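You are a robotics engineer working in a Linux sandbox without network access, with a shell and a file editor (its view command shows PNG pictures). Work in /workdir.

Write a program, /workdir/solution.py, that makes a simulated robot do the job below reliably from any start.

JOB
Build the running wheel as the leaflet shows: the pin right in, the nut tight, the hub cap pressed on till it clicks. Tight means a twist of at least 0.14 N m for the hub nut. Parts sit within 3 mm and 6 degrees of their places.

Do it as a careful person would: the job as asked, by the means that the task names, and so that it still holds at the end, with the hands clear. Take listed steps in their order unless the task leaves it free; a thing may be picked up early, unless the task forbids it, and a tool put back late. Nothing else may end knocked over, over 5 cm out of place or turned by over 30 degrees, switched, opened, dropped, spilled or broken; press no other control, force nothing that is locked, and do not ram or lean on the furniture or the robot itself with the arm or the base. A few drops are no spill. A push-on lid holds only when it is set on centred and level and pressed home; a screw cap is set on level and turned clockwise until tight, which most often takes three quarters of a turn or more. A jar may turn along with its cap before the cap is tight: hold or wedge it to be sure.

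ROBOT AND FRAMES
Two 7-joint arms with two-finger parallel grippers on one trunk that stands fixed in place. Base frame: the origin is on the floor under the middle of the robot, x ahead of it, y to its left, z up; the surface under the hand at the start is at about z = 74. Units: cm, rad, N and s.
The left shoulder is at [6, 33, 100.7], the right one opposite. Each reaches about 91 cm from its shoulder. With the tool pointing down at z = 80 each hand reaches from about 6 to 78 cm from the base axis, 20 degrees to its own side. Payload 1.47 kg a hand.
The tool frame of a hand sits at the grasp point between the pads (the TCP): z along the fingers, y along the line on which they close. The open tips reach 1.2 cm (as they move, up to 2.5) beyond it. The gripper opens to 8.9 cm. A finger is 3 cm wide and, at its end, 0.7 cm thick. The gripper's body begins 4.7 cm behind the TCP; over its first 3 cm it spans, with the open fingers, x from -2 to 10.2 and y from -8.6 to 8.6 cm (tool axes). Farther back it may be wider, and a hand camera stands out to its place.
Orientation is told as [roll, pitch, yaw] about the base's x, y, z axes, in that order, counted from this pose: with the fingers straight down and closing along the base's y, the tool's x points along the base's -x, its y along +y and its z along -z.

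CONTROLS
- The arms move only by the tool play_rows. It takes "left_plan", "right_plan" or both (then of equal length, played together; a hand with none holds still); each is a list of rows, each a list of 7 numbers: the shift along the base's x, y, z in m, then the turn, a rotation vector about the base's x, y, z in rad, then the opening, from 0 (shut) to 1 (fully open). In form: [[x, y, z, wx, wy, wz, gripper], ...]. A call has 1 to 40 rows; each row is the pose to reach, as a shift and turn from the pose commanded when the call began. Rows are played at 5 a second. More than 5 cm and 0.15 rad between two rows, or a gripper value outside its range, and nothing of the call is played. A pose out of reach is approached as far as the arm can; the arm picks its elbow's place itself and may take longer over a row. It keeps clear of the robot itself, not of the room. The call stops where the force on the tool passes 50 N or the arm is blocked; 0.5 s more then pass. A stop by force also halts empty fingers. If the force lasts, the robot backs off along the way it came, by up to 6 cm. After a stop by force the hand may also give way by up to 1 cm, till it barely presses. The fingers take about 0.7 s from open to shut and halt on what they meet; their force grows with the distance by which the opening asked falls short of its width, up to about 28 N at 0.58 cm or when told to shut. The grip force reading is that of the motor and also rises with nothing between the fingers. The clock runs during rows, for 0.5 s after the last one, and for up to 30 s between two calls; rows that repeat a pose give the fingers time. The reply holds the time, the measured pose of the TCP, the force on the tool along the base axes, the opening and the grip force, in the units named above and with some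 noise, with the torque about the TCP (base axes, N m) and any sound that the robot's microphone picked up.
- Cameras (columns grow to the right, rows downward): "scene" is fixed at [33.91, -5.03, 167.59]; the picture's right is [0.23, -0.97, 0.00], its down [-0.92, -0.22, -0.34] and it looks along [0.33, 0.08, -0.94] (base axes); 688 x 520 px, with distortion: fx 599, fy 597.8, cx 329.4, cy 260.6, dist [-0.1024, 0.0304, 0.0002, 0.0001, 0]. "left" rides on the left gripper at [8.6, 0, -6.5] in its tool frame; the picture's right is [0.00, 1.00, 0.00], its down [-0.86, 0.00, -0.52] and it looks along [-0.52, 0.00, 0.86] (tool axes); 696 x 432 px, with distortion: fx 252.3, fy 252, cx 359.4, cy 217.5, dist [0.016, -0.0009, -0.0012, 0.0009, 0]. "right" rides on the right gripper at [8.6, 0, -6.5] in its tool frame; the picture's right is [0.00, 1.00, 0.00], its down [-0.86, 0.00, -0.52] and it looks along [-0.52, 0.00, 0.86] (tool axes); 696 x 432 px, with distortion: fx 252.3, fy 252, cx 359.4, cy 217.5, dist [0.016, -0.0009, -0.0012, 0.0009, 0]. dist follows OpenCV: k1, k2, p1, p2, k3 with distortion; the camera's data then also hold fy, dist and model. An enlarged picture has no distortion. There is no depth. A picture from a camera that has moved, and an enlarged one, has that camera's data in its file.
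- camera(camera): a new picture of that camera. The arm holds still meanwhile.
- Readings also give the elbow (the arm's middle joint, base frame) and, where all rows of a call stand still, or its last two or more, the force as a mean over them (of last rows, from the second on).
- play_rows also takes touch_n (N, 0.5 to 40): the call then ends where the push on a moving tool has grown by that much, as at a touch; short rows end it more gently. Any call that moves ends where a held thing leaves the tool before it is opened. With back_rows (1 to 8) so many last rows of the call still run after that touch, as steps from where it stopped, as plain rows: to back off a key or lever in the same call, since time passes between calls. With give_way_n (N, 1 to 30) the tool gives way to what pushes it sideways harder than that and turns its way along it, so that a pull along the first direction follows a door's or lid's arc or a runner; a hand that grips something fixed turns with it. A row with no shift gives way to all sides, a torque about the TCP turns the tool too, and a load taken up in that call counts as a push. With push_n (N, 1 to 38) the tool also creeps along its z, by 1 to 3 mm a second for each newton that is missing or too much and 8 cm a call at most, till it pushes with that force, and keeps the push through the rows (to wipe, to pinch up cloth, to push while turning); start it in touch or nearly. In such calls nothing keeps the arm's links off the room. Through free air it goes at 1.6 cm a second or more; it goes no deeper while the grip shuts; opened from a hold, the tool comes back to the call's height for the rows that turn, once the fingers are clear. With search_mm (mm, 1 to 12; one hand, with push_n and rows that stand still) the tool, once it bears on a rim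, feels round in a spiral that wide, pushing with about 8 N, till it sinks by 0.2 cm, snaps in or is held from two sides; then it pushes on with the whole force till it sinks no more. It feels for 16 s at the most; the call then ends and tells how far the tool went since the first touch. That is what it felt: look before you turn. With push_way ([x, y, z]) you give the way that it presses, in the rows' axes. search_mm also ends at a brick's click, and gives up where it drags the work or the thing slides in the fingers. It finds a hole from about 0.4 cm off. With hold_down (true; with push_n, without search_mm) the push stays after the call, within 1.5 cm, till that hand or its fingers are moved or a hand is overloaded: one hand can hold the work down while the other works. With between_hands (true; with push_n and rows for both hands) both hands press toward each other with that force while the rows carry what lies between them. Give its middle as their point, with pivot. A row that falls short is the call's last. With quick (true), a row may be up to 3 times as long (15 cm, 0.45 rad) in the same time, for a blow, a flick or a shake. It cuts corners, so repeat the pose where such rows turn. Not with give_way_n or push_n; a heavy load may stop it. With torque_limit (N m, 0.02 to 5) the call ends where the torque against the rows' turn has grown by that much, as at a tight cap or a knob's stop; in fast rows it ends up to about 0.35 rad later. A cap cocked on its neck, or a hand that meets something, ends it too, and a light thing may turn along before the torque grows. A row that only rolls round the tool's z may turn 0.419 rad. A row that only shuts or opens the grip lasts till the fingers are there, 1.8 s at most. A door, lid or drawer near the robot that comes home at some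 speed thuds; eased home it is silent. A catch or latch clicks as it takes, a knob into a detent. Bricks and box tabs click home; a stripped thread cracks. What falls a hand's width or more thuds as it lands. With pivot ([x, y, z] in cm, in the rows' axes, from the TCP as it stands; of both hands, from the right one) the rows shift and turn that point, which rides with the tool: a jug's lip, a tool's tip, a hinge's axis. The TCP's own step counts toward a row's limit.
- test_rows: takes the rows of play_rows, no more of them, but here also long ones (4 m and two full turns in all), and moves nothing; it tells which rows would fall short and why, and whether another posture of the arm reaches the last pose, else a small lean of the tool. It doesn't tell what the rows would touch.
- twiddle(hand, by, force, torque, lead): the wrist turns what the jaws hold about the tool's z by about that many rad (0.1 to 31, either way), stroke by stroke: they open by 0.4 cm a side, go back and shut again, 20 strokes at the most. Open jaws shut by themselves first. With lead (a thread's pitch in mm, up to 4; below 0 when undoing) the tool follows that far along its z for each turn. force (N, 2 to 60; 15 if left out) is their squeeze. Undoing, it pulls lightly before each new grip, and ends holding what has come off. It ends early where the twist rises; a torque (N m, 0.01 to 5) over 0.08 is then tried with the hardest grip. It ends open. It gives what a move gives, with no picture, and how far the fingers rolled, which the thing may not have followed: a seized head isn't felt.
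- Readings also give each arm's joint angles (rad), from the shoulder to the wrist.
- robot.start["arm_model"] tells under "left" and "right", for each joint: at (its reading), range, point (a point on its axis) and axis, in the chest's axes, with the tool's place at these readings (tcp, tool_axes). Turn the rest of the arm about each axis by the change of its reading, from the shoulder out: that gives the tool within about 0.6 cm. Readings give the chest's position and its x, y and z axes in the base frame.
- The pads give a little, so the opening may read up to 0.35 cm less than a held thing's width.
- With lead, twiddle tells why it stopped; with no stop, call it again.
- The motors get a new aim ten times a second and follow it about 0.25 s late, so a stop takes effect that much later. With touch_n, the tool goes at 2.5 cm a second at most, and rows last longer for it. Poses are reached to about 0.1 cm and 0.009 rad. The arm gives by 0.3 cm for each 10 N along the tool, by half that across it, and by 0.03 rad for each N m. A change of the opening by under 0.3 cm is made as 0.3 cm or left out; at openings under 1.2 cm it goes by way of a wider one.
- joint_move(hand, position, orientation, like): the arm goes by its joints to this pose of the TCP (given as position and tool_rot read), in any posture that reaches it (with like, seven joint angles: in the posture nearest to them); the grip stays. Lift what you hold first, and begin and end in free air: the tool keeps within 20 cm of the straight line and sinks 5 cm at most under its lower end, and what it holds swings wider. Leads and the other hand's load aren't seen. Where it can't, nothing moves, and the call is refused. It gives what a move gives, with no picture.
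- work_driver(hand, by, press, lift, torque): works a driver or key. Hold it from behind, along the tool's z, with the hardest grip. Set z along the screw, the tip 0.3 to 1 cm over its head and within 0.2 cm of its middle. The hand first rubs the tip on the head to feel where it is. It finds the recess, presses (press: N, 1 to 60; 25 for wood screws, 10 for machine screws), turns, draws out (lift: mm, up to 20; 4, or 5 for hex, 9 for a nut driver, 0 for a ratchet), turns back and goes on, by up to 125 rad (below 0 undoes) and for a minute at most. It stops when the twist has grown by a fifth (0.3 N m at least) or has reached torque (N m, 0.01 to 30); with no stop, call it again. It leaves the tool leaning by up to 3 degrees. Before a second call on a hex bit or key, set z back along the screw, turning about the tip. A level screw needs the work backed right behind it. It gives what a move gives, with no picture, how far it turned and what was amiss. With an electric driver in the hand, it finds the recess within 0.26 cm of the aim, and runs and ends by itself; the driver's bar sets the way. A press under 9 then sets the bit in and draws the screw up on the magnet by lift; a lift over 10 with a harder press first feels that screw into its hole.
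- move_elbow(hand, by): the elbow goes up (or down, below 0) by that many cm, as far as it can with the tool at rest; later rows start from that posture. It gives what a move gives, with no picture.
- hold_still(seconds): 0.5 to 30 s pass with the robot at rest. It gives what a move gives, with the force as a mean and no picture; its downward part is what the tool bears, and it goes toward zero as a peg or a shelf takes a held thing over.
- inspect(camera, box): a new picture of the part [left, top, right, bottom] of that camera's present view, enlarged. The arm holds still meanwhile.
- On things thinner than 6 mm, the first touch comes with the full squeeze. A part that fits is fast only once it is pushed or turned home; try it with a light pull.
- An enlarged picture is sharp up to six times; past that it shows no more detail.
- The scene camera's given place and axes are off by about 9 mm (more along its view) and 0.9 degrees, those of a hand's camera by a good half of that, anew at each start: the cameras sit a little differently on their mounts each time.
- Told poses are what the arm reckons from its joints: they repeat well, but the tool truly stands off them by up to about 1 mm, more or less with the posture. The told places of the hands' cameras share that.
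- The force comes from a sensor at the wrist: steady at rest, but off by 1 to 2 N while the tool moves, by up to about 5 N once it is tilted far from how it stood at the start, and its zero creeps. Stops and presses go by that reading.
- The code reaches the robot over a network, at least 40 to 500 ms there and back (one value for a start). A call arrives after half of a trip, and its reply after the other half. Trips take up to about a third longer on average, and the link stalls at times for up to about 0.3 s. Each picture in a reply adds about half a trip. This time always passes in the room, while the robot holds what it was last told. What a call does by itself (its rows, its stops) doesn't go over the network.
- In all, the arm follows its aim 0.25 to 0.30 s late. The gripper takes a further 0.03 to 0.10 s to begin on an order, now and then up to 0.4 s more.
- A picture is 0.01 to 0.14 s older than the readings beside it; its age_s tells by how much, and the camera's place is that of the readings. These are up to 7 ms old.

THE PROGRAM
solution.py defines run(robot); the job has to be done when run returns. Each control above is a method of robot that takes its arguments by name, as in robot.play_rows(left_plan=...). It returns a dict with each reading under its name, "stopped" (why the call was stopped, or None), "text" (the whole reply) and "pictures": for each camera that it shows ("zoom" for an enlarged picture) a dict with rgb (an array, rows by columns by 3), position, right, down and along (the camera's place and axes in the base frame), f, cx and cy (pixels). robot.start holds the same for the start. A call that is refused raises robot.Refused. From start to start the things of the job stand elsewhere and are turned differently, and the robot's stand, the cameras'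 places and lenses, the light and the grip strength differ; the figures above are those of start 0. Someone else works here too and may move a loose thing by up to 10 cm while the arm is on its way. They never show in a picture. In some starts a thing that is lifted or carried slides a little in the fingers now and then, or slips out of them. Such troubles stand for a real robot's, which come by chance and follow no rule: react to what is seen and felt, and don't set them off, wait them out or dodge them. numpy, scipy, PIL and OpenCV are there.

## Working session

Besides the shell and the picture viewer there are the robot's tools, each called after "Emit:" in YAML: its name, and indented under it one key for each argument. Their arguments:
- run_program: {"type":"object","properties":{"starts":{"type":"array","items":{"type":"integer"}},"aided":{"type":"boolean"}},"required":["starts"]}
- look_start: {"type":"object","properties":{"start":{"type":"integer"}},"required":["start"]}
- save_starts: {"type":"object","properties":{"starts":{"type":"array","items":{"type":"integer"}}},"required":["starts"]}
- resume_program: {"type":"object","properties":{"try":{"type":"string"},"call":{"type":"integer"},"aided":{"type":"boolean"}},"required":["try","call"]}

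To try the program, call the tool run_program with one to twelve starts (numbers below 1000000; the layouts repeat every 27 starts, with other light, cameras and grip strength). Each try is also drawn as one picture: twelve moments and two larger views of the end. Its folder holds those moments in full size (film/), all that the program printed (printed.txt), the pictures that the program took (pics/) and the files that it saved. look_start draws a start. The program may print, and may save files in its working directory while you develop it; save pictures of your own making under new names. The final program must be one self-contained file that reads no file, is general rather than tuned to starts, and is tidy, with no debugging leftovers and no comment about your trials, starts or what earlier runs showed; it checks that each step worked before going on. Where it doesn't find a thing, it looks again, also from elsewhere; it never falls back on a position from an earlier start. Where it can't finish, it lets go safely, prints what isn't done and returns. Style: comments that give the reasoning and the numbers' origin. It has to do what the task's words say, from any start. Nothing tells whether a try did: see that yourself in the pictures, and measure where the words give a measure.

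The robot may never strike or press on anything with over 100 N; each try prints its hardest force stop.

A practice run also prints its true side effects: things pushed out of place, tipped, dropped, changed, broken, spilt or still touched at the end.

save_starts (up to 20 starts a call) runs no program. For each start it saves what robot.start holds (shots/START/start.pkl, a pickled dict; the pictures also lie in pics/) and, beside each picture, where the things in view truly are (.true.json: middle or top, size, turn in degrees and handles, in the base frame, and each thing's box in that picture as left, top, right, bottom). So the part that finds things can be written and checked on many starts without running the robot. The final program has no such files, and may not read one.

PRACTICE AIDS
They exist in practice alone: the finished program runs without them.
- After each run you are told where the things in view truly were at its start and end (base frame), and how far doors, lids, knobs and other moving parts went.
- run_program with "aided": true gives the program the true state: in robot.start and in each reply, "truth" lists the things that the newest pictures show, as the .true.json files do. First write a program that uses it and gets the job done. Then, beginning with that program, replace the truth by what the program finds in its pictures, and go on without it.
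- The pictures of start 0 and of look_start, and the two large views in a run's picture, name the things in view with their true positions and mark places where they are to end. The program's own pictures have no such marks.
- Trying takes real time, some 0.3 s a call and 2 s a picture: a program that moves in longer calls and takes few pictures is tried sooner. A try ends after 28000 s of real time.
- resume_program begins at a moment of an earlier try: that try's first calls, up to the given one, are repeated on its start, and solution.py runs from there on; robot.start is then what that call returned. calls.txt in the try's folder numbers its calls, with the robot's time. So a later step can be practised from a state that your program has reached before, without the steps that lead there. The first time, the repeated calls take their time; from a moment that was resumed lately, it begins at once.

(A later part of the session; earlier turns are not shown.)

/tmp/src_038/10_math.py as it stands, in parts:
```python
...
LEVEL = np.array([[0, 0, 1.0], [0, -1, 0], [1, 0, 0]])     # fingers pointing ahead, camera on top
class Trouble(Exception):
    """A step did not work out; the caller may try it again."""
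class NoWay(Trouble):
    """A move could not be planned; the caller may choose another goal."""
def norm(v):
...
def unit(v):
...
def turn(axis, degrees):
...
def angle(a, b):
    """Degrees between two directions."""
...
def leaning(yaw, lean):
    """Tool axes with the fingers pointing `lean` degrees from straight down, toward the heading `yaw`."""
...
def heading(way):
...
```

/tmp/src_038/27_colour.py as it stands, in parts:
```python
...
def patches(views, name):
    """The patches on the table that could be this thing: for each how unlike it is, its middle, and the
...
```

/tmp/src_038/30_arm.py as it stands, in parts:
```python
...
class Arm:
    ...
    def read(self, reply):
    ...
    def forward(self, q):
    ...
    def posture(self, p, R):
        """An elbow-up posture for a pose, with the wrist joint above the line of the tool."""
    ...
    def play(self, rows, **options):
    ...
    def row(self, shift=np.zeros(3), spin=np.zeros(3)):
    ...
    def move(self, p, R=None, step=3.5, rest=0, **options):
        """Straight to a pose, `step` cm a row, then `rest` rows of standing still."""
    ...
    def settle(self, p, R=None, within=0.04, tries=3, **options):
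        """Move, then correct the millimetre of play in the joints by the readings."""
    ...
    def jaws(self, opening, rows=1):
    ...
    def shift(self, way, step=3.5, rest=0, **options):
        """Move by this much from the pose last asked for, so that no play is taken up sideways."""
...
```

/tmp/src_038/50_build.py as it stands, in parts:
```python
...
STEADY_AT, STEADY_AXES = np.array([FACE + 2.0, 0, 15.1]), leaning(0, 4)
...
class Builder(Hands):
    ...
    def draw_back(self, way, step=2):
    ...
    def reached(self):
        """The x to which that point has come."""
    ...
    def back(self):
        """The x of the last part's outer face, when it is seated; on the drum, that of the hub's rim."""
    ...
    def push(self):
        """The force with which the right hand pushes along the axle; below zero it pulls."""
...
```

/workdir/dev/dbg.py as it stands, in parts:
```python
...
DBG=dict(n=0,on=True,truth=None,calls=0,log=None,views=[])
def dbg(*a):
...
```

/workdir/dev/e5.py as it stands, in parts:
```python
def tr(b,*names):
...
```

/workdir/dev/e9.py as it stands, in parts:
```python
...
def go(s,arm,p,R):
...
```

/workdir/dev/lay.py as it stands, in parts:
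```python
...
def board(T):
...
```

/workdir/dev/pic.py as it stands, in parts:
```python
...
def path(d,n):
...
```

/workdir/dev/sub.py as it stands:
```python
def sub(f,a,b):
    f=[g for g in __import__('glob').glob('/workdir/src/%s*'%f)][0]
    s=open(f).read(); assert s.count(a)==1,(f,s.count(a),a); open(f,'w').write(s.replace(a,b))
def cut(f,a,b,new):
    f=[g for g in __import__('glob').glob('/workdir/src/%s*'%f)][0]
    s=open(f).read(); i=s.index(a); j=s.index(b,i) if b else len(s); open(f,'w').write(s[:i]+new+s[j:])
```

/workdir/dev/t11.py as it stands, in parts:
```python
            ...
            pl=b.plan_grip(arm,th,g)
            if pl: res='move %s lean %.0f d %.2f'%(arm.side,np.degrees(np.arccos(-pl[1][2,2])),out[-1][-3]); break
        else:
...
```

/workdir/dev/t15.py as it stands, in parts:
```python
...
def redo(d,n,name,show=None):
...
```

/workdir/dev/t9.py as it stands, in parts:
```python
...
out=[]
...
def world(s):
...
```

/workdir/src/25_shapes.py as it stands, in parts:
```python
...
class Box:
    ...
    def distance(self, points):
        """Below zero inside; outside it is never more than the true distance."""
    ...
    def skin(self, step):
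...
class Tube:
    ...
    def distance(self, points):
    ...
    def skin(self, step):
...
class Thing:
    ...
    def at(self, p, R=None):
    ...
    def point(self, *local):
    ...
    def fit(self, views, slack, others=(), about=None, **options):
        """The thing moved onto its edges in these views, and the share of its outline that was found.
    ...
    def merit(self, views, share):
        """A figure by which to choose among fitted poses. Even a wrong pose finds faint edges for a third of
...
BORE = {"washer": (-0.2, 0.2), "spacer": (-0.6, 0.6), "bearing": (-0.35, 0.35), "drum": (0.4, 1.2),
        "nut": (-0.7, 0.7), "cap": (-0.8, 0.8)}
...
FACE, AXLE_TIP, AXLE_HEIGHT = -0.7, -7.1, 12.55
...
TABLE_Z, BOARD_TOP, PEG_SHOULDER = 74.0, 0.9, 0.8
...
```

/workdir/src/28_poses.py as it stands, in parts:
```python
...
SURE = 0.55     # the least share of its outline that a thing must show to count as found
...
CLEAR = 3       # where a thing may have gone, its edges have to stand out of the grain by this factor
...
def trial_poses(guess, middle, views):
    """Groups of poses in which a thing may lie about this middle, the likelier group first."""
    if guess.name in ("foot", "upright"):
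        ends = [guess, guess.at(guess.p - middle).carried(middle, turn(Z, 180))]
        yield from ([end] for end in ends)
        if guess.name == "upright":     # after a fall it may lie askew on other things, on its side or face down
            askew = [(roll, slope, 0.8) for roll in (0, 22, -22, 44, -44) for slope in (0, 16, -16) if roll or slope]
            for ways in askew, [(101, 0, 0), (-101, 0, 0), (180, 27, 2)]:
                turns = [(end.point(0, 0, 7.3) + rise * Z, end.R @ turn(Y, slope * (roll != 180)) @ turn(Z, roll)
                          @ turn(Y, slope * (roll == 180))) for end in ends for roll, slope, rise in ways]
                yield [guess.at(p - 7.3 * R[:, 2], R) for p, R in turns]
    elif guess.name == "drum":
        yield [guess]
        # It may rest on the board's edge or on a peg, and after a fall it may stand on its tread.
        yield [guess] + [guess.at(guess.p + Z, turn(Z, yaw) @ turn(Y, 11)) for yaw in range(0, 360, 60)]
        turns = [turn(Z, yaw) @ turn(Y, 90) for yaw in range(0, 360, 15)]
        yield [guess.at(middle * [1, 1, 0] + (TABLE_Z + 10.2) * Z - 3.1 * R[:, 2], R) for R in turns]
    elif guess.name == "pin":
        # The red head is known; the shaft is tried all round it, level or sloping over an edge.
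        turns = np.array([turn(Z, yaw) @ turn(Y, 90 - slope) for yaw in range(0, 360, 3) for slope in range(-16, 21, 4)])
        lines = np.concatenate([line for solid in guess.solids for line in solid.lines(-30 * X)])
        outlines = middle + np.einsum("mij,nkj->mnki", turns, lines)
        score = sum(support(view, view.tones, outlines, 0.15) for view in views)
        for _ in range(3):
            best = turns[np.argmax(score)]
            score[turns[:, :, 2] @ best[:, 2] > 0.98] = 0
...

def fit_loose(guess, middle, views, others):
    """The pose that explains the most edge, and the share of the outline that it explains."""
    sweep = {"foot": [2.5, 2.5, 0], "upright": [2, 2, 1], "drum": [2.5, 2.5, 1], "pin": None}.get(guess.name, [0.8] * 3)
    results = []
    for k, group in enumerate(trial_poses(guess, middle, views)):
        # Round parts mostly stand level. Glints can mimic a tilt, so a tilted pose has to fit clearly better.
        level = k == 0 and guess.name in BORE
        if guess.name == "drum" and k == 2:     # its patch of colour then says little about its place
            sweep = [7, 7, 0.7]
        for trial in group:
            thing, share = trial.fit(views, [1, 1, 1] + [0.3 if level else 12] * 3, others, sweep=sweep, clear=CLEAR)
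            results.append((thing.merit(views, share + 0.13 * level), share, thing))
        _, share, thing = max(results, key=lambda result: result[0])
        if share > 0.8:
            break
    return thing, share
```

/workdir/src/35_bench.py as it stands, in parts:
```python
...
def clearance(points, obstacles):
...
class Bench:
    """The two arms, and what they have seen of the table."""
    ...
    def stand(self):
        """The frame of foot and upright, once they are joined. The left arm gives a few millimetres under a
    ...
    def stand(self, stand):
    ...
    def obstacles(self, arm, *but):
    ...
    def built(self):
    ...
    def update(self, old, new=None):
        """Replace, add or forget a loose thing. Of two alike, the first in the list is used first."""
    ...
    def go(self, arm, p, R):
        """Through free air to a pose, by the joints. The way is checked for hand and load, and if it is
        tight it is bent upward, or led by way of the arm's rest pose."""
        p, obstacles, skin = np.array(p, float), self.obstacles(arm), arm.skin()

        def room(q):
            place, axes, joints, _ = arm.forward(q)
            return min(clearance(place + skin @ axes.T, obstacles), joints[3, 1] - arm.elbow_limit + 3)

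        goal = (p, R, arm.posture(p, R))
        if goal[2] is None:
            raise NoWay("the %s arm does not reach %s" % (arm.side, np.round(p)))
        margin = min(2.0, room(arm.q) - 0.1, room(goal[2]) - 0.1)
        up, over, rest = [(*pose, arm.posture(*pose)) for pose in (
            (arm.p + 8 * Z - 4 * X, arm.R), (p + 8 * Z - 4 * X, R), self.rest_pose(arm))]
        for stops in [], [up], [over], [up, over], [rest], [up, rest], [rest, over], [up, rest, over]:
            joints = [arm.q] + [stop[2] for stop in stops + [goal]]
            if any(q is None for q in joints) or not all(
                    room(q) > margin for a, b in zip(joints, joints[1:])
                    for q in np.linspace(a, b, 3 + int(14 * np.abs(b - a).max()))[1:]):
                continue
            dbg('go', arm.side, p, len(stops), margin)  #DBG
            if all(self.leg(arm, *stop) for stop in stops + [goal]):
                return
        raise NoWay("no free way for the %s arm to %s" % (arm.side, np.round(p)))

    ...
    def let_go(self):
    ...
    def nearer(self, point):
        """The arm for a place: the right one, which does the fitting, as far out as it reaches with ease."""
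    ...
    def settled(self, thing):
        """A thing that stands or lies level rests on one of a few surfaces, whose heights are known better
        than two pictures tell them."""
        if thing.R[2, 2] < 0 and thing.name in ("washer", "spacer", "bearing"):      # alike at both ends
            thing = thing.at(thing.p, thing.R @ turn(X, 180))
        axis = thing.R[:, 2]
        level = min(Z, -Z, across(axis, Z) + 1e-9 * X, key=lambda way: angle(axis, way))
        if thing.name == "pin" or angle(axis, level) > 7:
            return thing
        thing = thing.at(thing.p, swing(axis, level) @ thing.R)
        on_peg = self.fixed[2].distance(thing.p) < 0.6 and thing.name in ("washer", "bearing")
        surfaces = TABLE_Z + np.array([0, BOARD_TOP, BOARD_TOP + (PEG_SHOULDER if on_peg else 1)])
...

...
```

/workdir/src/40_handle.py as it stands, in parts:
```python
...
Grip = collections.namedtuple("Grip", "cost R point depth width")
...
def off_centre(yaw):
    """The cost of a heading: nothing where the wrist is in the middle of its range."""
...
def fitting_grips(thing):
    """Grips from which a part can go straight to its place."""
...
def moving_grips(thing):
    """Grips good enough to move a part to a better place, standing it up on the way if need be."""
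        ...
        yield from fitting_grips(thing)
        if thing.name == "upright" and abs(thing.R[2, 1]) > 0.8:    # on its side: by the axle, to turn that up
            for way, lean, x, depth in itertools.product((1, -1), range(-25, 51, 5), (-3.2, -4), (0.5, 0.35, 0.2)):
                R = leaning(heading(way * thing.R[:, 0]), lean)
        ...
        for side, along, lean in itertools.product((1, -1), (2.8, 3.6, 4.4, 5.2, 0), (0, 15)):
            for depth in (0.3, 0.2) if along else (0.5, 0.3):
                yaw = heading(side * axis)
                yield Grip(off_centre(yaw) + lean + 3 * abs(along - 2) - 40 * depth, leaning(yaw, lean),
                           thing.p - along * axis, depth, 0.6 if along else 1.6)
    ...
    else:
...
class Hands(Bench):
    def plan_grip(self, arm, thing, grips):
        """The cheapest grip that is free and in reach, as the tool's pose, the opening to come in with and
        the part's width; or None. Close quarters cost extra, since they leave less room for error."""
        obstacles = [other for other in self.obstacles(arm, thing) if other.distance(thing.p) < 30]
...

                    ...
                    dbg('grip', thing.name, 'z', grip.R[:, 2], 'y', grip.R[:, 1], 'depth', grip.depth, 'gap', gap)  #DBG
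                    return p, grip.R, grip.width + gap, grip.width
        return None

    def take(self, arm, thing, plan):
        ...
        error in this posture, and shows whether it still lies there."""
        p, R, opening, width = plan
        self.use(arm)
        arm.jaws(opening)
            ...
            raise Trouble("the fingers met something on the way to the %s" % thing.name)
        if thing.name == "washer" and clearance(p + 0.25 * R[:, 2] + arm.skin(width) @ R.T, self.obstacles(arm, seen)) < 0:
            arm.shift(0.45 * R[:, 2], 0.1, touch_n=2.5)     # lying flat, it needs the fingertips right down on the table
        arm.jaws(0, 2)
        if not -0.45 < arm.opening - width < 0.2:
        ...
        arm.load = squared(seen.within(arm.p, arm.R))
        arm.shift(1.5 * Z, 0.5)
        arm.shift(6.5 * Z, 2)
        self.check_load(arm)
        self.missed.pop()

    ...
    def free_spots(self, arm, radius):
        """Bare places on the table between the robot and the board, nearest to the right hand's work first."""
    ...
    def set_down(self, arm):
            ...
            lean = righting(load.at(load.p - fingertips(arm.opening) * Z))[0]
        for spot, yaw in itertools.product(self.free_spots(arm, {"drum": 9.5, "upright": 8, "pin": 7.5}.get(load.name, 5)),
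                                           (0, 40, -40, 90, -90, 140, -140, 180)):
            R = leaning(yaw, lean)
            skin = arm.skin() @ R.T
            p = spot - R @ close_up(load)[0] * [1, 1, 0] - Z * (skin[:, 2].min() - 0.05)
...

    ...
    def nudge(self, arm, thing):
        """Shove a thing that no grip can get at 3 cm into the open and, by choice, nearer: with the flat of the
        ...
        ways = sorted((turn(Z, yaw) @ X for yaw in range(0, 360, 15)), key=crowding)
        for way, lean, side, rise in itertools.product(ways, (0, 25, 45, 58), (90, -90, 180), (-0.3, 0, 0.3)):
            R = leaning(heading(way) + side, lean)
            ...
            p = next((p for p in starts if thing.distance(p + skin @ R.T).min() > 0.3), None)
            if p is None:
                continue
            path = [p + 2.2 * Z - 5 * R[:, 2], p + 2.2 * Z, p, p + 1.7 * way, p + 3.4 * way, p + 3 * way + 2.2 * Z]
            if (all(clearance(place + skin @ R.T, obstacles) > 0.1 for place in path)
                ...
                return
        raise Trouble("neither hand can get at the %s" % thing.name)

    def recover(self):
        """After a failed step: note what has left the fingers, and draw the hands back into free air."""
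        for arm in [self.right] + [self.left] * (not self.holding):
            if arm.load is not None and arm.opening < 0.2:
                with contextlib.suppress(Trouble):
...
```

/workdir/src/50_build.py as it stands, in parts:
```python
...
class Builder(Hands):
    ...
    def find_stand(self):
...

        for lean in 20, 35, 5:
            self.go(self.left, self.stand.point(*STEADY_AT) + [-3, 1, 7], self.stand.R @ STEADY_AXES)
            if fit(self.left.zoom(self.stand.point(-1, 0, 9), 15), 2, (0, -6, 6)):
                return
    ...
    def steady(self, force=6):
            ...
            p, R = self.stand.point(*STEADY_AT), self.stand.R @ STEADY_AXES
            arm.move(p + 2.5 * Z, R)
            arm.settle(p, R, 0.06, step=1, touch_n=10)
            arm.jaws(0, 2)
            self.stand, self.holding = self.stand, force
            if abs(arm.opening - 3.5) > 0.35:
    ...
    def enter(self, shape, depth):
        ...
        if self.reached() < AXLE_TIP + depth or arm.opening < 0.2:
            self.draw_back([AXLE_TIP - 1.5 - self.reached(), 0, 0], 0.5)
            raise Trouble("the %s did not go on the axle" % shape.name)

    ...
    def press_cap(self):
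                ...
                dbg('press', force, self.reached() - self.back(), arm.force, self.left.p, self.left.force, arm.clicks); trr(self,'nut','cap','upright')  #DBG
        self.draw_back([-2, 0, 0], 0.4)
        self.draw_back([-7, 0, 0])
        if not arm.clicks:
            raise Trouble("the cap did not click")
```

View /workdir/v/a.png

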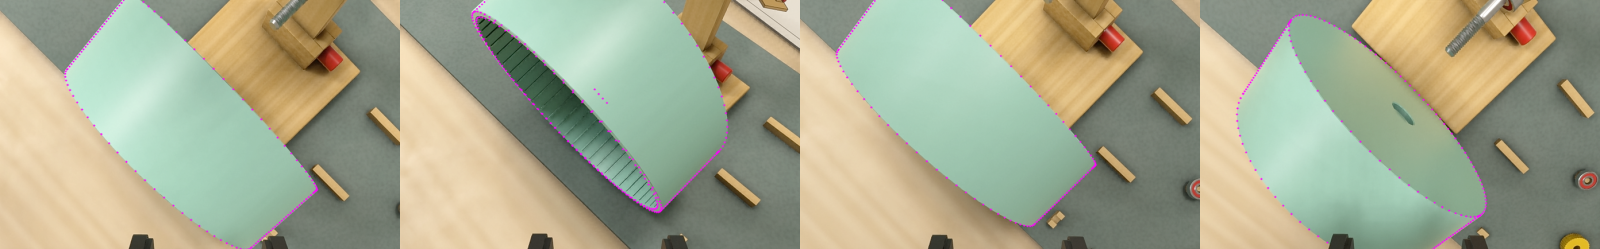

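```bash
cd /workdir && python3 - <<'E'
import sys; sys.path.insert(0,'dev')
from sub import sub
sub('28','''        turns = [turn(Z, yaw) @ turn(Y, 90) for yaw in range(0, 360, 15)]
        yield [guess.at(middle * [1, 1, 0] + (TABLE_Z + 10.2) * Z - 3.1 * R[:, 2], R) for R in turns]
''','''        for _, p, way in patches(views[:1], "drum"):
            turns = [turn(Z, heading(way) + yaw) @ turn(Y, tilt) for yaw in (83, 90, 97, 263, 270, 277) for tilt in (82, 90, 98)]
            yield [guess.at(p + 6.3 * Z - 3.1 * R[:, 2], R) for R in turns]
''')
sub('28','''        if guess.name == "drum" and k == 2:     # its patch of colour then says little about its place
            sweep = [7, 7, 0.7]
''','''        if guess.name == "drum" and k == 2:     # standing, it is placed less well by its patch of colour
            sweep = [5, 5, 0.7]
''')
# go: never to a pose that touches something
sub('35','''        margin = min(2.0, room(arm.q) - 0.1, room(goal[2]) - 0.1)
''','''        if room(goal[2]) < 0:
            raise NoWay("there is no room for the %s hand at %s" % (arm.side, np.round(p)))
        margin = min(2.0, room(arm.q) - 0.1, room(goal[2]) - 0.1)
''')
# settled: out of the surface
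sub('35','''        if thing.name == "pin" or angle(axis, level) > 7:
            return thing
''','''        if thing.name == "pin" or angle(axis, level) > 7:      # askew, it can at least not lie within them
            return thing.at(thing.p - Z * np.clip(clearance(thing.skin(), self.fixed[:2]), -0.2, 0))
''')
# find_stand with the drum on
sub('50','''        for lean in 20, 35, 5:
            self.go(self.left, self.stand.point(*STEADY_AT) + [-3, 1, 7], self.stand.R @ STEADY_AXES)
''','''        above = [0, 1, 10] if any(part.name == "drum" for part in self.joined) else [-3, 1, 7]
        for lean in 20, 35, 5:
            self.go(self.left, self.stand.point(*STEADY_AT) + above, self.stand.R @ STEADY_AXES)
''')
sub('50','''            arm.move(p + 2.5 * Z, R)
            arm.settle(p, R, 0.06, step=1, touch_n=10)
            arm.jaws(0, 2)
''','''            arm.move(p + max(2.5, arm.p[2] - p[2] - 4.5) * Z, R)
            if not arm.settle(p, R, 0.06, step=1, touch_n=10)["stopped"] or norm(arm.p - p) < 0.5:
                arm.jaws(0, 2)
''')
# take
sub('40','''        if thing.name == "washer" and clearance(p + 0.25 * R[:, 2] + arm.skin(width) @ R.T, self.obstacles(arm, seen)) < 0:
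            arm.shift(0.45 * R[:, 2], 0.1, touch_n=2.5)     # lying flat, it needs the fingertips right down on the table
''','''        if grip.depth < 0.2 and clearance(p + 0.25 * R[:, 2] + arm.skin(width) @ R.T, self.fixed[:2] + self.built()[:1]) < 0:
            arm.shift(0.45 * R[:, 2], 0.1, touch_n=2.5)     # a thin thing needs the fingertips right down beside it
''')
sub('40','''        p, R, opening, width = plan
''','''        grip, p, opening = plan
        R, width = grip.R, grip.width
''')
sub('40','return p, grip.R, grip.width + gap, grip.width','return grip, p, grip.width + gap')
sub('40','''as the tool's pose, the opening to come in with and
        the part's width; or None.''','''with the tool's place for it and the opening to come in
        with; or None.''')
sub('40','''        arm.shift(1.5 * Z, 0.5)
        arm.shift(6.5 * Z, 2)
''','''        # Straight up, unless the wheel hangs over it; then back along the way the hand came.
        column = arm.p + arm.skin() @ arm.R.T + np.arange(1, 9)[:, None, None] * Z
        way = Z if clearance(column, self.obstacles(arm)) > 0 else unit(0.1 * Z - R[:, 2])
        arm.shift(1.5 * way, 0.5)
        arm.shift(6.5 * way, 2)
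''')
sub('40','for depth in (0.3, 0.2) if along else (0.5, 0.3):','for depth in (0.3, 0.2, 0.1) if along else (0.5, 0.3):')
sub('40','yield Grip(off_centre(yaw) + lean + 3 * abs(along - 2) - 40 * depth, leaning(yaw, lean),','yield Grip(off_centre(yaw) + lean + 3 * abs(along - 2) - 40 * depth + 30 * (depth < 0.2), leaning(yaw, lean),')
# upright moving grips
sub('40','''        if thing.name == "upright" and abs(thing.R[2, 1]) > 0.8:    # on its side: by the axle, to turn that up
''','''        if thing.name == "upright" and angle(thing.R[:, 0], -Z) < 50:       # from above, anywhere along its bar
            for yaw, lean, height in itertools.product((0, 180), (0, 20, -20), (8, 6, 4, 2)):
                yield Grip(1 + abs(lean) / 4 + abs(height - 8), thing.R @ turn(X, yaw) @ turn(Y, lean) @ LEVEL,
                           thing.point(0, 0, height), 0.3, 3.6)
        elif thing.name == "upright" and abs(thing.R[2, 1]) > 0.75:         # on its side: by the axle, to turn that up
''')
sub('40','''        for spot, yaw in itertools.product(self.free_spots(arm, {"drum": 9.5, "upright": 8, "pin": 7.5}.get(load.name, 5)),
                                           (0, 40, -40, 90, -90, 140, -140, 180)):
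            R = leaning(yaw, lean)
''','''        # The upright is to point away from the robot, as it did in its cradle.
        ahead = -heading(leaning(0, lean) @ load.R[:, 2]) if load.name == "upright" else 0
        spots = self.free_spots(arm, {"drum": 9.5, "upright": 8, "pin": 7.5}.get(load.name, 5))
        for spot, yaw in itertools.product(spots, (0, 40, -40, 90, -90, 140, -140, 180)):
            R = leaning(ahead + yaw, lean)
''')
# nudge
sub('40','(90, -90, 180), (-0.3, 0, 0.3)):','(90, -90, 180), (-0.3, -0.08, 0.3)):')
sub('40','''            if p is None:
                continue
''','''            if p is None or thing.distance(p + 0.8 * way + skin @ R.T).min() > -0.05:      # it would pass over it
                continue
''')
sub('40','''        raise Trouble("neither hand can get at the %s" % thing.name)
''','''        self.update(thing)
        self.things.append(thing)       # if it is one of two alike, the other now comes first
        raise Trouble("neither hand can get at the %s" % thing.name)
''')
sub('40','''        for arm in [self.right] + [self.left] * (not self.holding):
''','''        if self.holding and self.left.opening < 3:
            self.let_go()
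        for arm in [self.right] + [self.left] * (not self.holding):
''')
sub('50','''        self.draw_back([AXLE_TIP - 1.5 - self.reached(), 0, 0], 0.5)
        raise Trouble("the nut did not take the thread")''','''        self.draw_back([AXLE_TIP - 1.5 - self.reached(), 0, 0], 0.5)
        raise Trouble("the nut did not take the thread")''')
E
grep -n "plan\[" src/*.py dev/e9.py; sed -i 's/pl\[1\]\[2,2\]/pl[0].R[2,2]/' dev/t11.py; python3 dev/t15.py 038:2712:427:drum 038:2712:438:drum 038:2712:462:drum 038:2712:486:drum; python3 dev/t9.py | cut -c1-110
```

```text
038:2712:427:drum [53.45 13.76 84.55] z [ 0.99 -0.01  0.17] x [ 0.17 -0.07 -0.98] share 0.71 14s
038:2712:438:drum [53.39 13.75 84.59] z [ 0.99 -0.01  0.17] x [ 0.17 -0.08 -0.98] share 0.84 16s
038:2712:462:drum [53.57 13.76 84.7 ] z [-0.99  0.01 -0.16] x [ 0.16  0.02 -0.99] share 0.95 15s
038:2712:486:drum [53.57 13.76 84.65] z [-0.99  0.01 -0.16] x [ 0.16  0.03 -0.99] share 0.90 14s
0 slope 4 dz 0.03 [ 46.94 -14.99  74.85] NUDGE [] 0.1
1 slope -5 dz 0.36 [51.8  -9.39 76.19] fit [('depth', 0.4, 'gap', 1.4)] 0.1
2 slope 0 dz -0.03 [ 53.71 -14.96  75.67] move [('depth', 0.5, 'gap', 1.4)] 0.0
3 slope -5 dz 0.36 [51.8  -4.39 76.19] fit [('depth', 0.4, 'gap', 1.4)] 0.1
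4 slope -5 dz 0.36 [ 51.8  -14.39  76.19] fit [('depth', 0.4, 'gap', 1.4)] 0.1
5 slope 4 dz 0.03 [47.11 -6.59 74.85] move [('depth', 0.3, 'gap', 1.4)] 0.0
6 slope 4 dz 0.03 [51.4  -4.71 74.85] move [('depth', 0.3, 'gap', 1.4)] 0.0
7 slope 8 dz -0.03 [ 57.07 -18.27  75.8 ] fit [('depth', 0.25, 'gap', 1.4)] 0.0
8 slope -5 dz 0.03 [ 46.1  -12.53  74.86] fit [('depth', 0, 'gap', 1.4)] 0.1
9 slope 4 dz 0.03 [ 54.09 -10.99  75.75] fit [('depth', 0.1, 'gap', 1.4)] 0.0
10 slope -4 dz -0.03 [46.64 -6.73 74.85] fit [('depth', 0, 'gap', 0.7)] 0.1
11 slope 7 dz -0.00 [58.28 -7.6  75.78] fit [('depth', 0.25, 'gap', 1.4)] 0.0
12 slope -5 dz -0.03 [46.81 -2.45 74.9 ] fit [('depth', 0, 'gap', 0.7)] 0.1
13 slope 5 dz 0.09 [51.04 -5.3  75.76] move [('depth', 0.3, 'gap', 1.4)] 0.1
14 slope -4 dz -0.03 [ 46.94 -14.94  74.85] move [('depth', 0.2, 'gap', 1.4)] 0.0
15 slope 0 dz -0.12 [46.39 -9.05 75.18] fit [('depth', 0.4, 'gap', 1.4)] 0.0
16 slope 6 dz -0.03 [ 59.28 -13.75  75.79] fit [('depth', 0.25, 'gap', 1.4)] 0.0
17 slope 4 dz 0.03 [44.4  -8.44 74.85] fit [('depth', 0.1, 'gap', 1.4)] 0.0
18 slope 4 dz 0.03 [47.05 -2.59 74.85] NUDGE [] 0.1
19 slope 4 dz 0.03 [ 45.86 -14.84  74.85] fit [('depth', 0.1, 'gap', 0.7)] 0.0
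20 slope 13 dz -0.03 [ 55.38 -10.38  75.87] move [('depth', 0.2, 'gap', 1.4)] 0.1
21 slope 4 dz 0.03 [51.05 -5.39 74.85] fit [('depth', 0.1, 'gap', 0.7)] 0.0
22 slope 4 dz 0.03 [49.89 -9.92 74.85] fit [('depth', 0.1, 'gap', 1.4)] 0.0
23 slope -4 dz -0.00 [51.89  1.01 74.88] move [('depth', 0.2, 'gap', 1.4)] 0.0
24 slope 4 dz 0.03 [ 45.61 -11.5   74.85] fit [('depth', 0.1, 'gap', 0.7)] 0.0
25 slope 4 dz 0.03 [ 45.76 -10.85  74.85] fit [('depth', 0.1, 'gap', 1.4)] 0.0
26 slope 4 dz 0.03 [ 54.   -14.56  75.75] fit [('depth', 0.1, 'gap', 1.4)] 0.0
```

```bash
cd /workdir && python3 - <<'E'
import sys; sys.path.insert(0,'dev')
from sub import sub
s=open('src/28_poses.py').read()
a=s.index('def fit_loose')
s=s[:a]+'''def fit_loose(guess, middle, views, others):
    """The pose that explains the most edge, and the share of the outline that it explains."""
    sweep = {"foot": [2.5, 2.5, 0], "upright": [2, 2, 1], "drum": [2.5, 2.5, 1], "pin": None}.get(guess.name, [0.8] * 3)
    results = []

    def best_of(trials, sweep, level=False):
        for trial in trials:
            thing, share = trial.fit(views, [1, 1, 1] + [0.3 if level else 12] * 3, others, sweep=sweep, clear=CLEAR)
            results.append((thing.merit(views, share + 0.13 * level), thing, share))
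        return max(results, key=lambda result: result[0])[1:]

    for k, group in enumerate(trial_poses(guess, middle, views)):
        # Round parts mostly stand level. Glints can mimic a tilt, so a tilted pose has to fit clearly better.
        thing, share = best_of(group, sweep, level=k == 0 and guess.name in BORE)
        if share > 0.8:
            return thing, share
    if guess.name == "drum" and share < SURE:
        # After a fall it may stand on its tread, with the same silhouette either way round.
        for _, p, way in patches(views[:1], "drum"):
            turns = [turn(Z, heading(way) + yaw) @ turn(Y, tilt) for yaw in (83, 90, 97) for tilt in (82, 90, 98)]
            thing, _ = best_of([guess.at(p + 6.3 * Z - 3.1 * R[:, 2], R) for R in turns], [5, 5, 0.7])
            thing, share = best_of([thing.at(thing.point(0, 0, 6.2), thing.R @ turn(X, 180))], None)
    return thing, share
'''
a=s.index('        # It may rest on the board'); b=s.index('    elif guess.name == "pin":')
s=s[:a]+'''        # It may rest on the board's edge or on a peg.
        yield [guess] + [guess.at(guess.p + Z, turn(Z, yaw) @ turn(Y, 11)) for yaw in range(0, 360, 60)]
'''+s[b:]
s=s.replace('''                turns = [(end.point(0, 0, 7.3) + rise * Z, end.R @ turn(Y, slope * (roll != 180)) @ turn(Z, roll)
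                          @ turn(Y, slope * (roll == 180))) for end in ends for roll, slope, rise in ways]''','''                turns = [(end.point(0, 0, 7.3) + rise * Z, end.R @ turn(Y, slope) @ turn(Z, roll))
                         for end in ends for roll, slope, rise in ways]''').replace('(180, 27, 2)]','(180, -27, 2)]')
open('src/28_poses.py','w').write(s)
E
python3 dev/t15.py 038:2712:427:drum 038:2712:438:drum 038:2712:462:drum 038:2712:486:drum
cat > dev/t16.py <<'E'
# pin plans under pose noise
import sys; sys.path.insert(0,'/workdir/dev')
from t9 import *
import multiprocessing as mp
class Done(Exception): pass
def plan(b,th):
    out.clear()
    if b.plan_grip(b.right,th,fitting_grips(th)): return 'f'
    g=list(moving_grips(th))
    for arm in b.right,b.left:
        if b.plan_grip(arm,th,g): return 'm' if out[-1][-3]>.15 else 's'
    b.use=lambda a:0
    def stop(*a,**k): raise Done
    b.right.jaws=b.left.jaws=stop
    try: b.nudge(b.nearer(th.p),th)
    except Done: return 'n'
    except Trouble: return 'X'
def one(s):
    rng=np.random.default_rng(s); o=''
    for k in range(8):
        b,(dz,slope,pin)=world(s); b.right.elbow_limit=b.board.p[1]-48.7
        e=rng.normal(size=3)*[.08,.08,.08]-[0,0,.04]; th=b.settled(pin.at(pin.p+e,pin.R@turn(Y,rng.normal()*1.5))); b.update(pin,th); o+=plan(b,th)
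    return '%d:%s'%(s,o)
if __name__=='__main__':
    with mp.Pool(2) as p: print(*p.map(one,range(27),1))
E
time OMP_NUM_THREADS=1 python3 dev/t16.py
```

```text
038:2712:427:drum [53.45 13.68 84.49] z [ 0.99 -0.01  0.17] x [ 0.17 -0.14 -0.98] share 0.63 10s
038:2712:438:drum [53.59 13.76 84.6 ] z [-0.99  0.01 -0.17] x [ 0.17  0.   -0.99] share 0.80 12s
038:2712:462:drum [53.57 13.76 84.7 ] z [-0.99  0.01 -0.16] x [ 0.16  0.02 -0.99] share 0.95 10s
038:2712:486:drum [53.57 13.76 84.65] z [-0.99  0.01 -0.16] x [ 0.16  0.03 -0.99] share 0.90 9s
0:nnnnnnnn 1:ffffffff 2:mmmmmmfm 3:ffffffff 4:ffffffff 5:mmmmmmmm 6:mmmmmmmm 7:ffffffff 8:ffffffff 9:ffffffff 10:ffsfffff 11:ffffffff 12:ffffmmfm 13:mmmmmmmm 14:nmmmsmsm 15:ffffffff 16:ffffffff 17:ffffffff 18:nnnnnnnn 19:ffffffff 20:mmmmmmmm 21:mfffffff 22:ffffffff 23:nmmmmmms 24:ffffffff 25:ffffffff 26:ffffffff
real	6m8.960s
user	11m49.503s
sys	0m1.014s
```

```bash
cd /workdir; for d in runs/03[678]_start*; do echo -n "${d#runs/0} "; grep -E '\] (cap|press) ' $d/log.txt | tail -1 | sed -E 's/ +/ /g' | cut -c1-60; done | grep -E 'cap|press' | sed -E 's/.*(3[678]_start[0-9]+ \[)/\1/'; grep -E '\] (cap|press|nose) ' -A1 runs/038_start2717/log.txt | sed -E 's/ +/ /g' | cut -c1-170
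```

```text
36_start2703 [656] cap 18 0.97 [-15.51 -11.51 5.36] [70.03 14.73 90.86] [
36_start2705 [675] cap 24 1.08 [-21.75 -5.48 5.81] [69.87 9.5 90.81] [12.
36_start2714 [749] cap 18 0.96 [-16.28 -5.05 5.23] [69.65 9.32 90.82] [8.
36_start2716 [676] press 24 0.31 [-22.84 -6.89 8.05] [74.2 10.2 90.84] [1
36_start2718 [698] press 28 0.21 [-26.78 -6.95 10.05] [70.31 14.73 90.76]
36_start2726 [686] cap 18 0.97 [-15.56 -4.17 4.53] [74.51 10.15 90.94] [1
37_start2700 [695] press 28 0.28 [-26.58 -8.02 9.85] [70.34 9.84 90.81] [
37_start2704 [677] cap 18 0.99 [-18.38 -5.48 8.07] [69.82 4.46 90.85] [8.
37_start2706 [702] press 28 0.29 [-27.68 -6.1 8.38] [72.49 14.79 90.85] [
37_start2707 [677] press 28 0.18 [-25.67 -5.05 9.81] [71.51 4.8 90.86] [1
37_start2708 [669] cap 24 1.11 [-21.79 -5.57 8.11] [70.18 9.61 90.78] [11
37_start2711 [740] cap 24 1.22 [-21.92 -7.8 8.77] [72.48 14.69 90.88] [13
37_start2714 [740] cap 18 0.99 [-16.32 -5.33 5.53] [70.09 9.6 90.89] [8.4
37_start2715 [714] cap 12 1.01 [-9.25 -5.83 5.57] [69.86 9.37 90.86] [ 4.
37_start2722 [678] cap 18 0.96 [-17.96 -3.08 4.73] [73.33 9.62 90.87] [8.
37_start2725 [730] cap 24 1.05 [-23.32 -7.27 8.48] [73.44 9.68 90.82] [13
37_start2726 [723] cap 18 0.88 [-16.45 -5.14 6.12] [73.42 9.54 90.8 ] [8.
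38_start2701 [694] cap 18 0.95 [-16.04 -4.91 4.33] [69.85 9.58 90.8 ] [8.
38_start2710 [764] cap 24 1.20 [-23.4 -7.19 6.16] [70.38 9.79 90.84] [12.
38_start2717 [739] press 35 0.31 [-34.09 -7.85 12.05] [70.5 9.88 90.83] [
38_start2721 [741] press 28 0.25 [-26.68 -5.04 5.71] [73.38 14.83 91.02] 
[718] cap 12 0.86 [-10.35 -2.86 3.43] [69.7 9.4 90.82] [4.89 0.15 5.19] 0
[719] T upright [65.2, 9.4, 83.2] -91.0 90 ; nut [62.9, 9.4, 88.5] 89.0 90 ; cap [61.3, 9.5, 88.4] 107.0 92
[720] cap 18 0.89 [-16.31 -4.5 5.58] [69.87 9.47 90.83] [8.19 0.1 5.33] 0
[721] T upright [65.3, 9.5, 83.2] -91.0 89 ; nut [63.1, 9.5, 88.6] 89.0 89 ; cap [61.5, 9.6, 88.5] 105.0 91
[722] cap 24 1.09 [-21.24 -5.79 7.35] [70.1 9.58 90.86] [12.19 0.07 5.19] 0
[723] T upright [65.5, 9.5, 83.3] -91.0 88 ; nut [63.4, 9.7, 88.7] 89.0 88 ; cap [61.7, 9.7, 88.7] 65.0 89
--
[730] nose -0.00
[731] press 18 0.06 [-14.85 -4.61 5.07] [69.96 9.55 90.81] [8.04 1.11 4.95] 0
[732] T upright [65.4, 9.6, 83.2] -91.0 89 ; nut [63.2, 9.7, 88.5] 89.0 89 ; cap [61.6, 9.8, 88.5] 107.0 91
[733] press 24 0.13 [-22.54 -6.51 8.4 ] [70.12 9.64 90.81] [12.53 1.35 5.14] 0
[734] T upright [65.6, 9.7, 83.3] -92.0 89 ; nut [63.4, 9.8, 88.6] 89.0 89 ; cap [61.8, 9.9, 88.6] 144.0 93
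[735] press 28 0.18 [-26.98 -7.05 9.64] [70.26 9.75 90.82] [16.17 1.37 5.42] 0
[736] T upright [65.7, 9.8, 83.3] -92.0 89 ; nut [63.6, 9.9, 88.6] 88.0 89 ; cap [62.0, 10.0, 88.6] 140.0 92
[737] press 32 0.21 [-30.82 -7.49 10.61] [70.44 9.82 90.83] [19.31 1.73 5.36] 0
[738] T upright [65.9, 9.9, 83.3] -92.0 88 ; nut [63.8, 10.0, 88.7] 88.0 88 ; cap [62.2, 10.1, 88.6] 136.0 92
[739] press 35 0.31 [-34.09 -7.85 12.05] [70.5 9.88 90.83] [21.55 2.16 5.53] 1
[740] T upright [66.0, 10.0, 83.3] -93.0 88 ; nut [63.9, 10.2, 88.6] 87.0 89 ; cap [62.3, 10.3, 88.7] 97.0 90
```

```bash
cd /workdir && python3 - <<'E'
import sys; sys.path.insert(0,'dev')
from sub import sub
sub('50','''        self.draw_back([-2, 0, 0], 0.4)
        self.draw_back([-7, 0, 0])
''','''        while not arm.clicks and 30 < self.push() < 41 and self.reached() < self.back() + 1:
            arm.shift(0.12 * self.stand.R[:, 0], rest=4)        # push_n ends at 38 N; each such step adds about 3 N
        self.draw_back([-2, 0, 0], 0.4)
        self.draw_back([-7, 0, 0])
''')
E
cat > dev/e9.py <<'E'
DROPS={'2702':[('upright',1,.5),('spacer',1,.2)],'2712':[('drum',2,1),('nut',1,.3)],'2713':[('washer',1,.6),('bearing',2,.3)],
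'2723':[('washer',1,0),('nut',1,.5)],'2720':[('washer',2,.5),('cap',1,1)],'2719':[('bearing',1,0),('drum',1,.4)],
'5400':[('pin',1,.3),('bearing',1,.15),('cap',1,0)],'5418':[('drum',2,.3),('washer',2,0)],'5414':[('upright',1,.2),('bearing',2,0),('cap',1,.4)],
'5403':[('pin',1,.6),('spacer',1,0),('drum',2,.75)],'5405':[('washer',1,.25),('drum',1,0),('nut',1,0)],'5426':[('spacer',1,.7),('washer',2,.8),('bearing',2,.55)]}
ST=os.getcwd()[-4:]
_go=Bench.go; _take=Hands.take; _examine=Bench.examine; _sight=Builder.sight_tip; TAKES=collections.Counter()
def take(s,arm,thing,plan):
    _take(s,arm,thing,plan); TAKES[thing.name]+=1; DBG['fresh']=True
def go(s,arm,p,R):
    if arm.load is not None and DBG.pop('fresh',0):
        for name,n,f in DROPS.get(ST,[]):
            if name==arm.load.name and TAKES[name]==n:
                if f==1: _go(s,arm,p,R)
                elif f:
                    q=arm.q+f*(arm.posture(np.array(p),R)-arm.q); a,b_,_,_=arm.forward(q)
                    with contextlib.suppress(NoWay): _go(s,arm,a+1*Z,b_)
                dbg('FORCED DROP',name,arm.p); g=arm.grip; l=arm.load; arm.grip=arm.opening+1.5; arm.play([arm.row()]*4); arm.grip=0
                arm.play([arm.row()]*2); arm.play([arm.row()]*2); tr(s,name); raise Trouble('forced drop')
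    return _go(s,arm,p,R)
def examine(s,arm,guess):
    th=_examine(s,arm,guess)
    if th is not None and th.name=='nut' and ST in('2702','5418') and TAKES['nut']<2:
        dbg('LIE'); th=th.at(th.p,th.R@turn(X,180))
    return th
def sight_tip(s):
    if s.right.load is not None and s.right.load.name=='nut' and ST in('2719','5400') and DBG.setdefault('fake',0)<2:
        DBG['fake']+=1; raise Trouble('fake')
    _sight(s)
Bench.go=go; Hands.take=take; Bench.examine=examine; Builder.sight_tip=sight_tip
E
cat > /tmp/q.py <<'E'
import sys; sys.path.insert(0,'/workdir/dev'); sys.path.insert(0,'/workdir')
from t15 import *
import multiprocessing as mp
def one(d):
    o=[]
    for l in open(d+'/log.txt'):
        m=re.match(r'\[(\d+)\] examine nut .*share (\S+) err.*\((?:true tilt )?(\d+) yaw',l)
        if m and float(m[2])>.55:
            try: th,s,_=redo(d,int(m[1]),'nut'); o.append('%s/%.0f(%.2f)'%(m[3],angle(th.R[:,2],Z),s))
            except Exception as e: o.append('?')
    return ' '.join(o)
with mp.Pool(2) as p: print(*p.map(one,sorted(glob.glob('runs/03[78]_start*')),1))
E
OMP_NUM_THREADS=1 timeout 500 python3 /tmp/q.py
```

```text
0/0(0.81) 0/0(0.83) 0/0(0.81) 0/0(0.82) 0/0(0.83) 0/0(0.79) 0/0(0.79) 0/0(0.81) 0/0(0.78) 0/0(0.85)  0/0(0.92) 0/0(0.90) 0/0(0.83) 19/18(0.93) 0/0(0.86)   0/0(0.78)   0/0(0.87) 0/0(0.77) 0/0(0.85) 0/0(0.84) 180/180(0.83) 180/180(0.88) 180/180(0.89) 180/180(0.86) 180/180(0.86) 180/180(0.88) 180/180(0.83) 180/180(0.87) 180/180(0.87) 0/0(0.84) 0/0(0.81)  
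```

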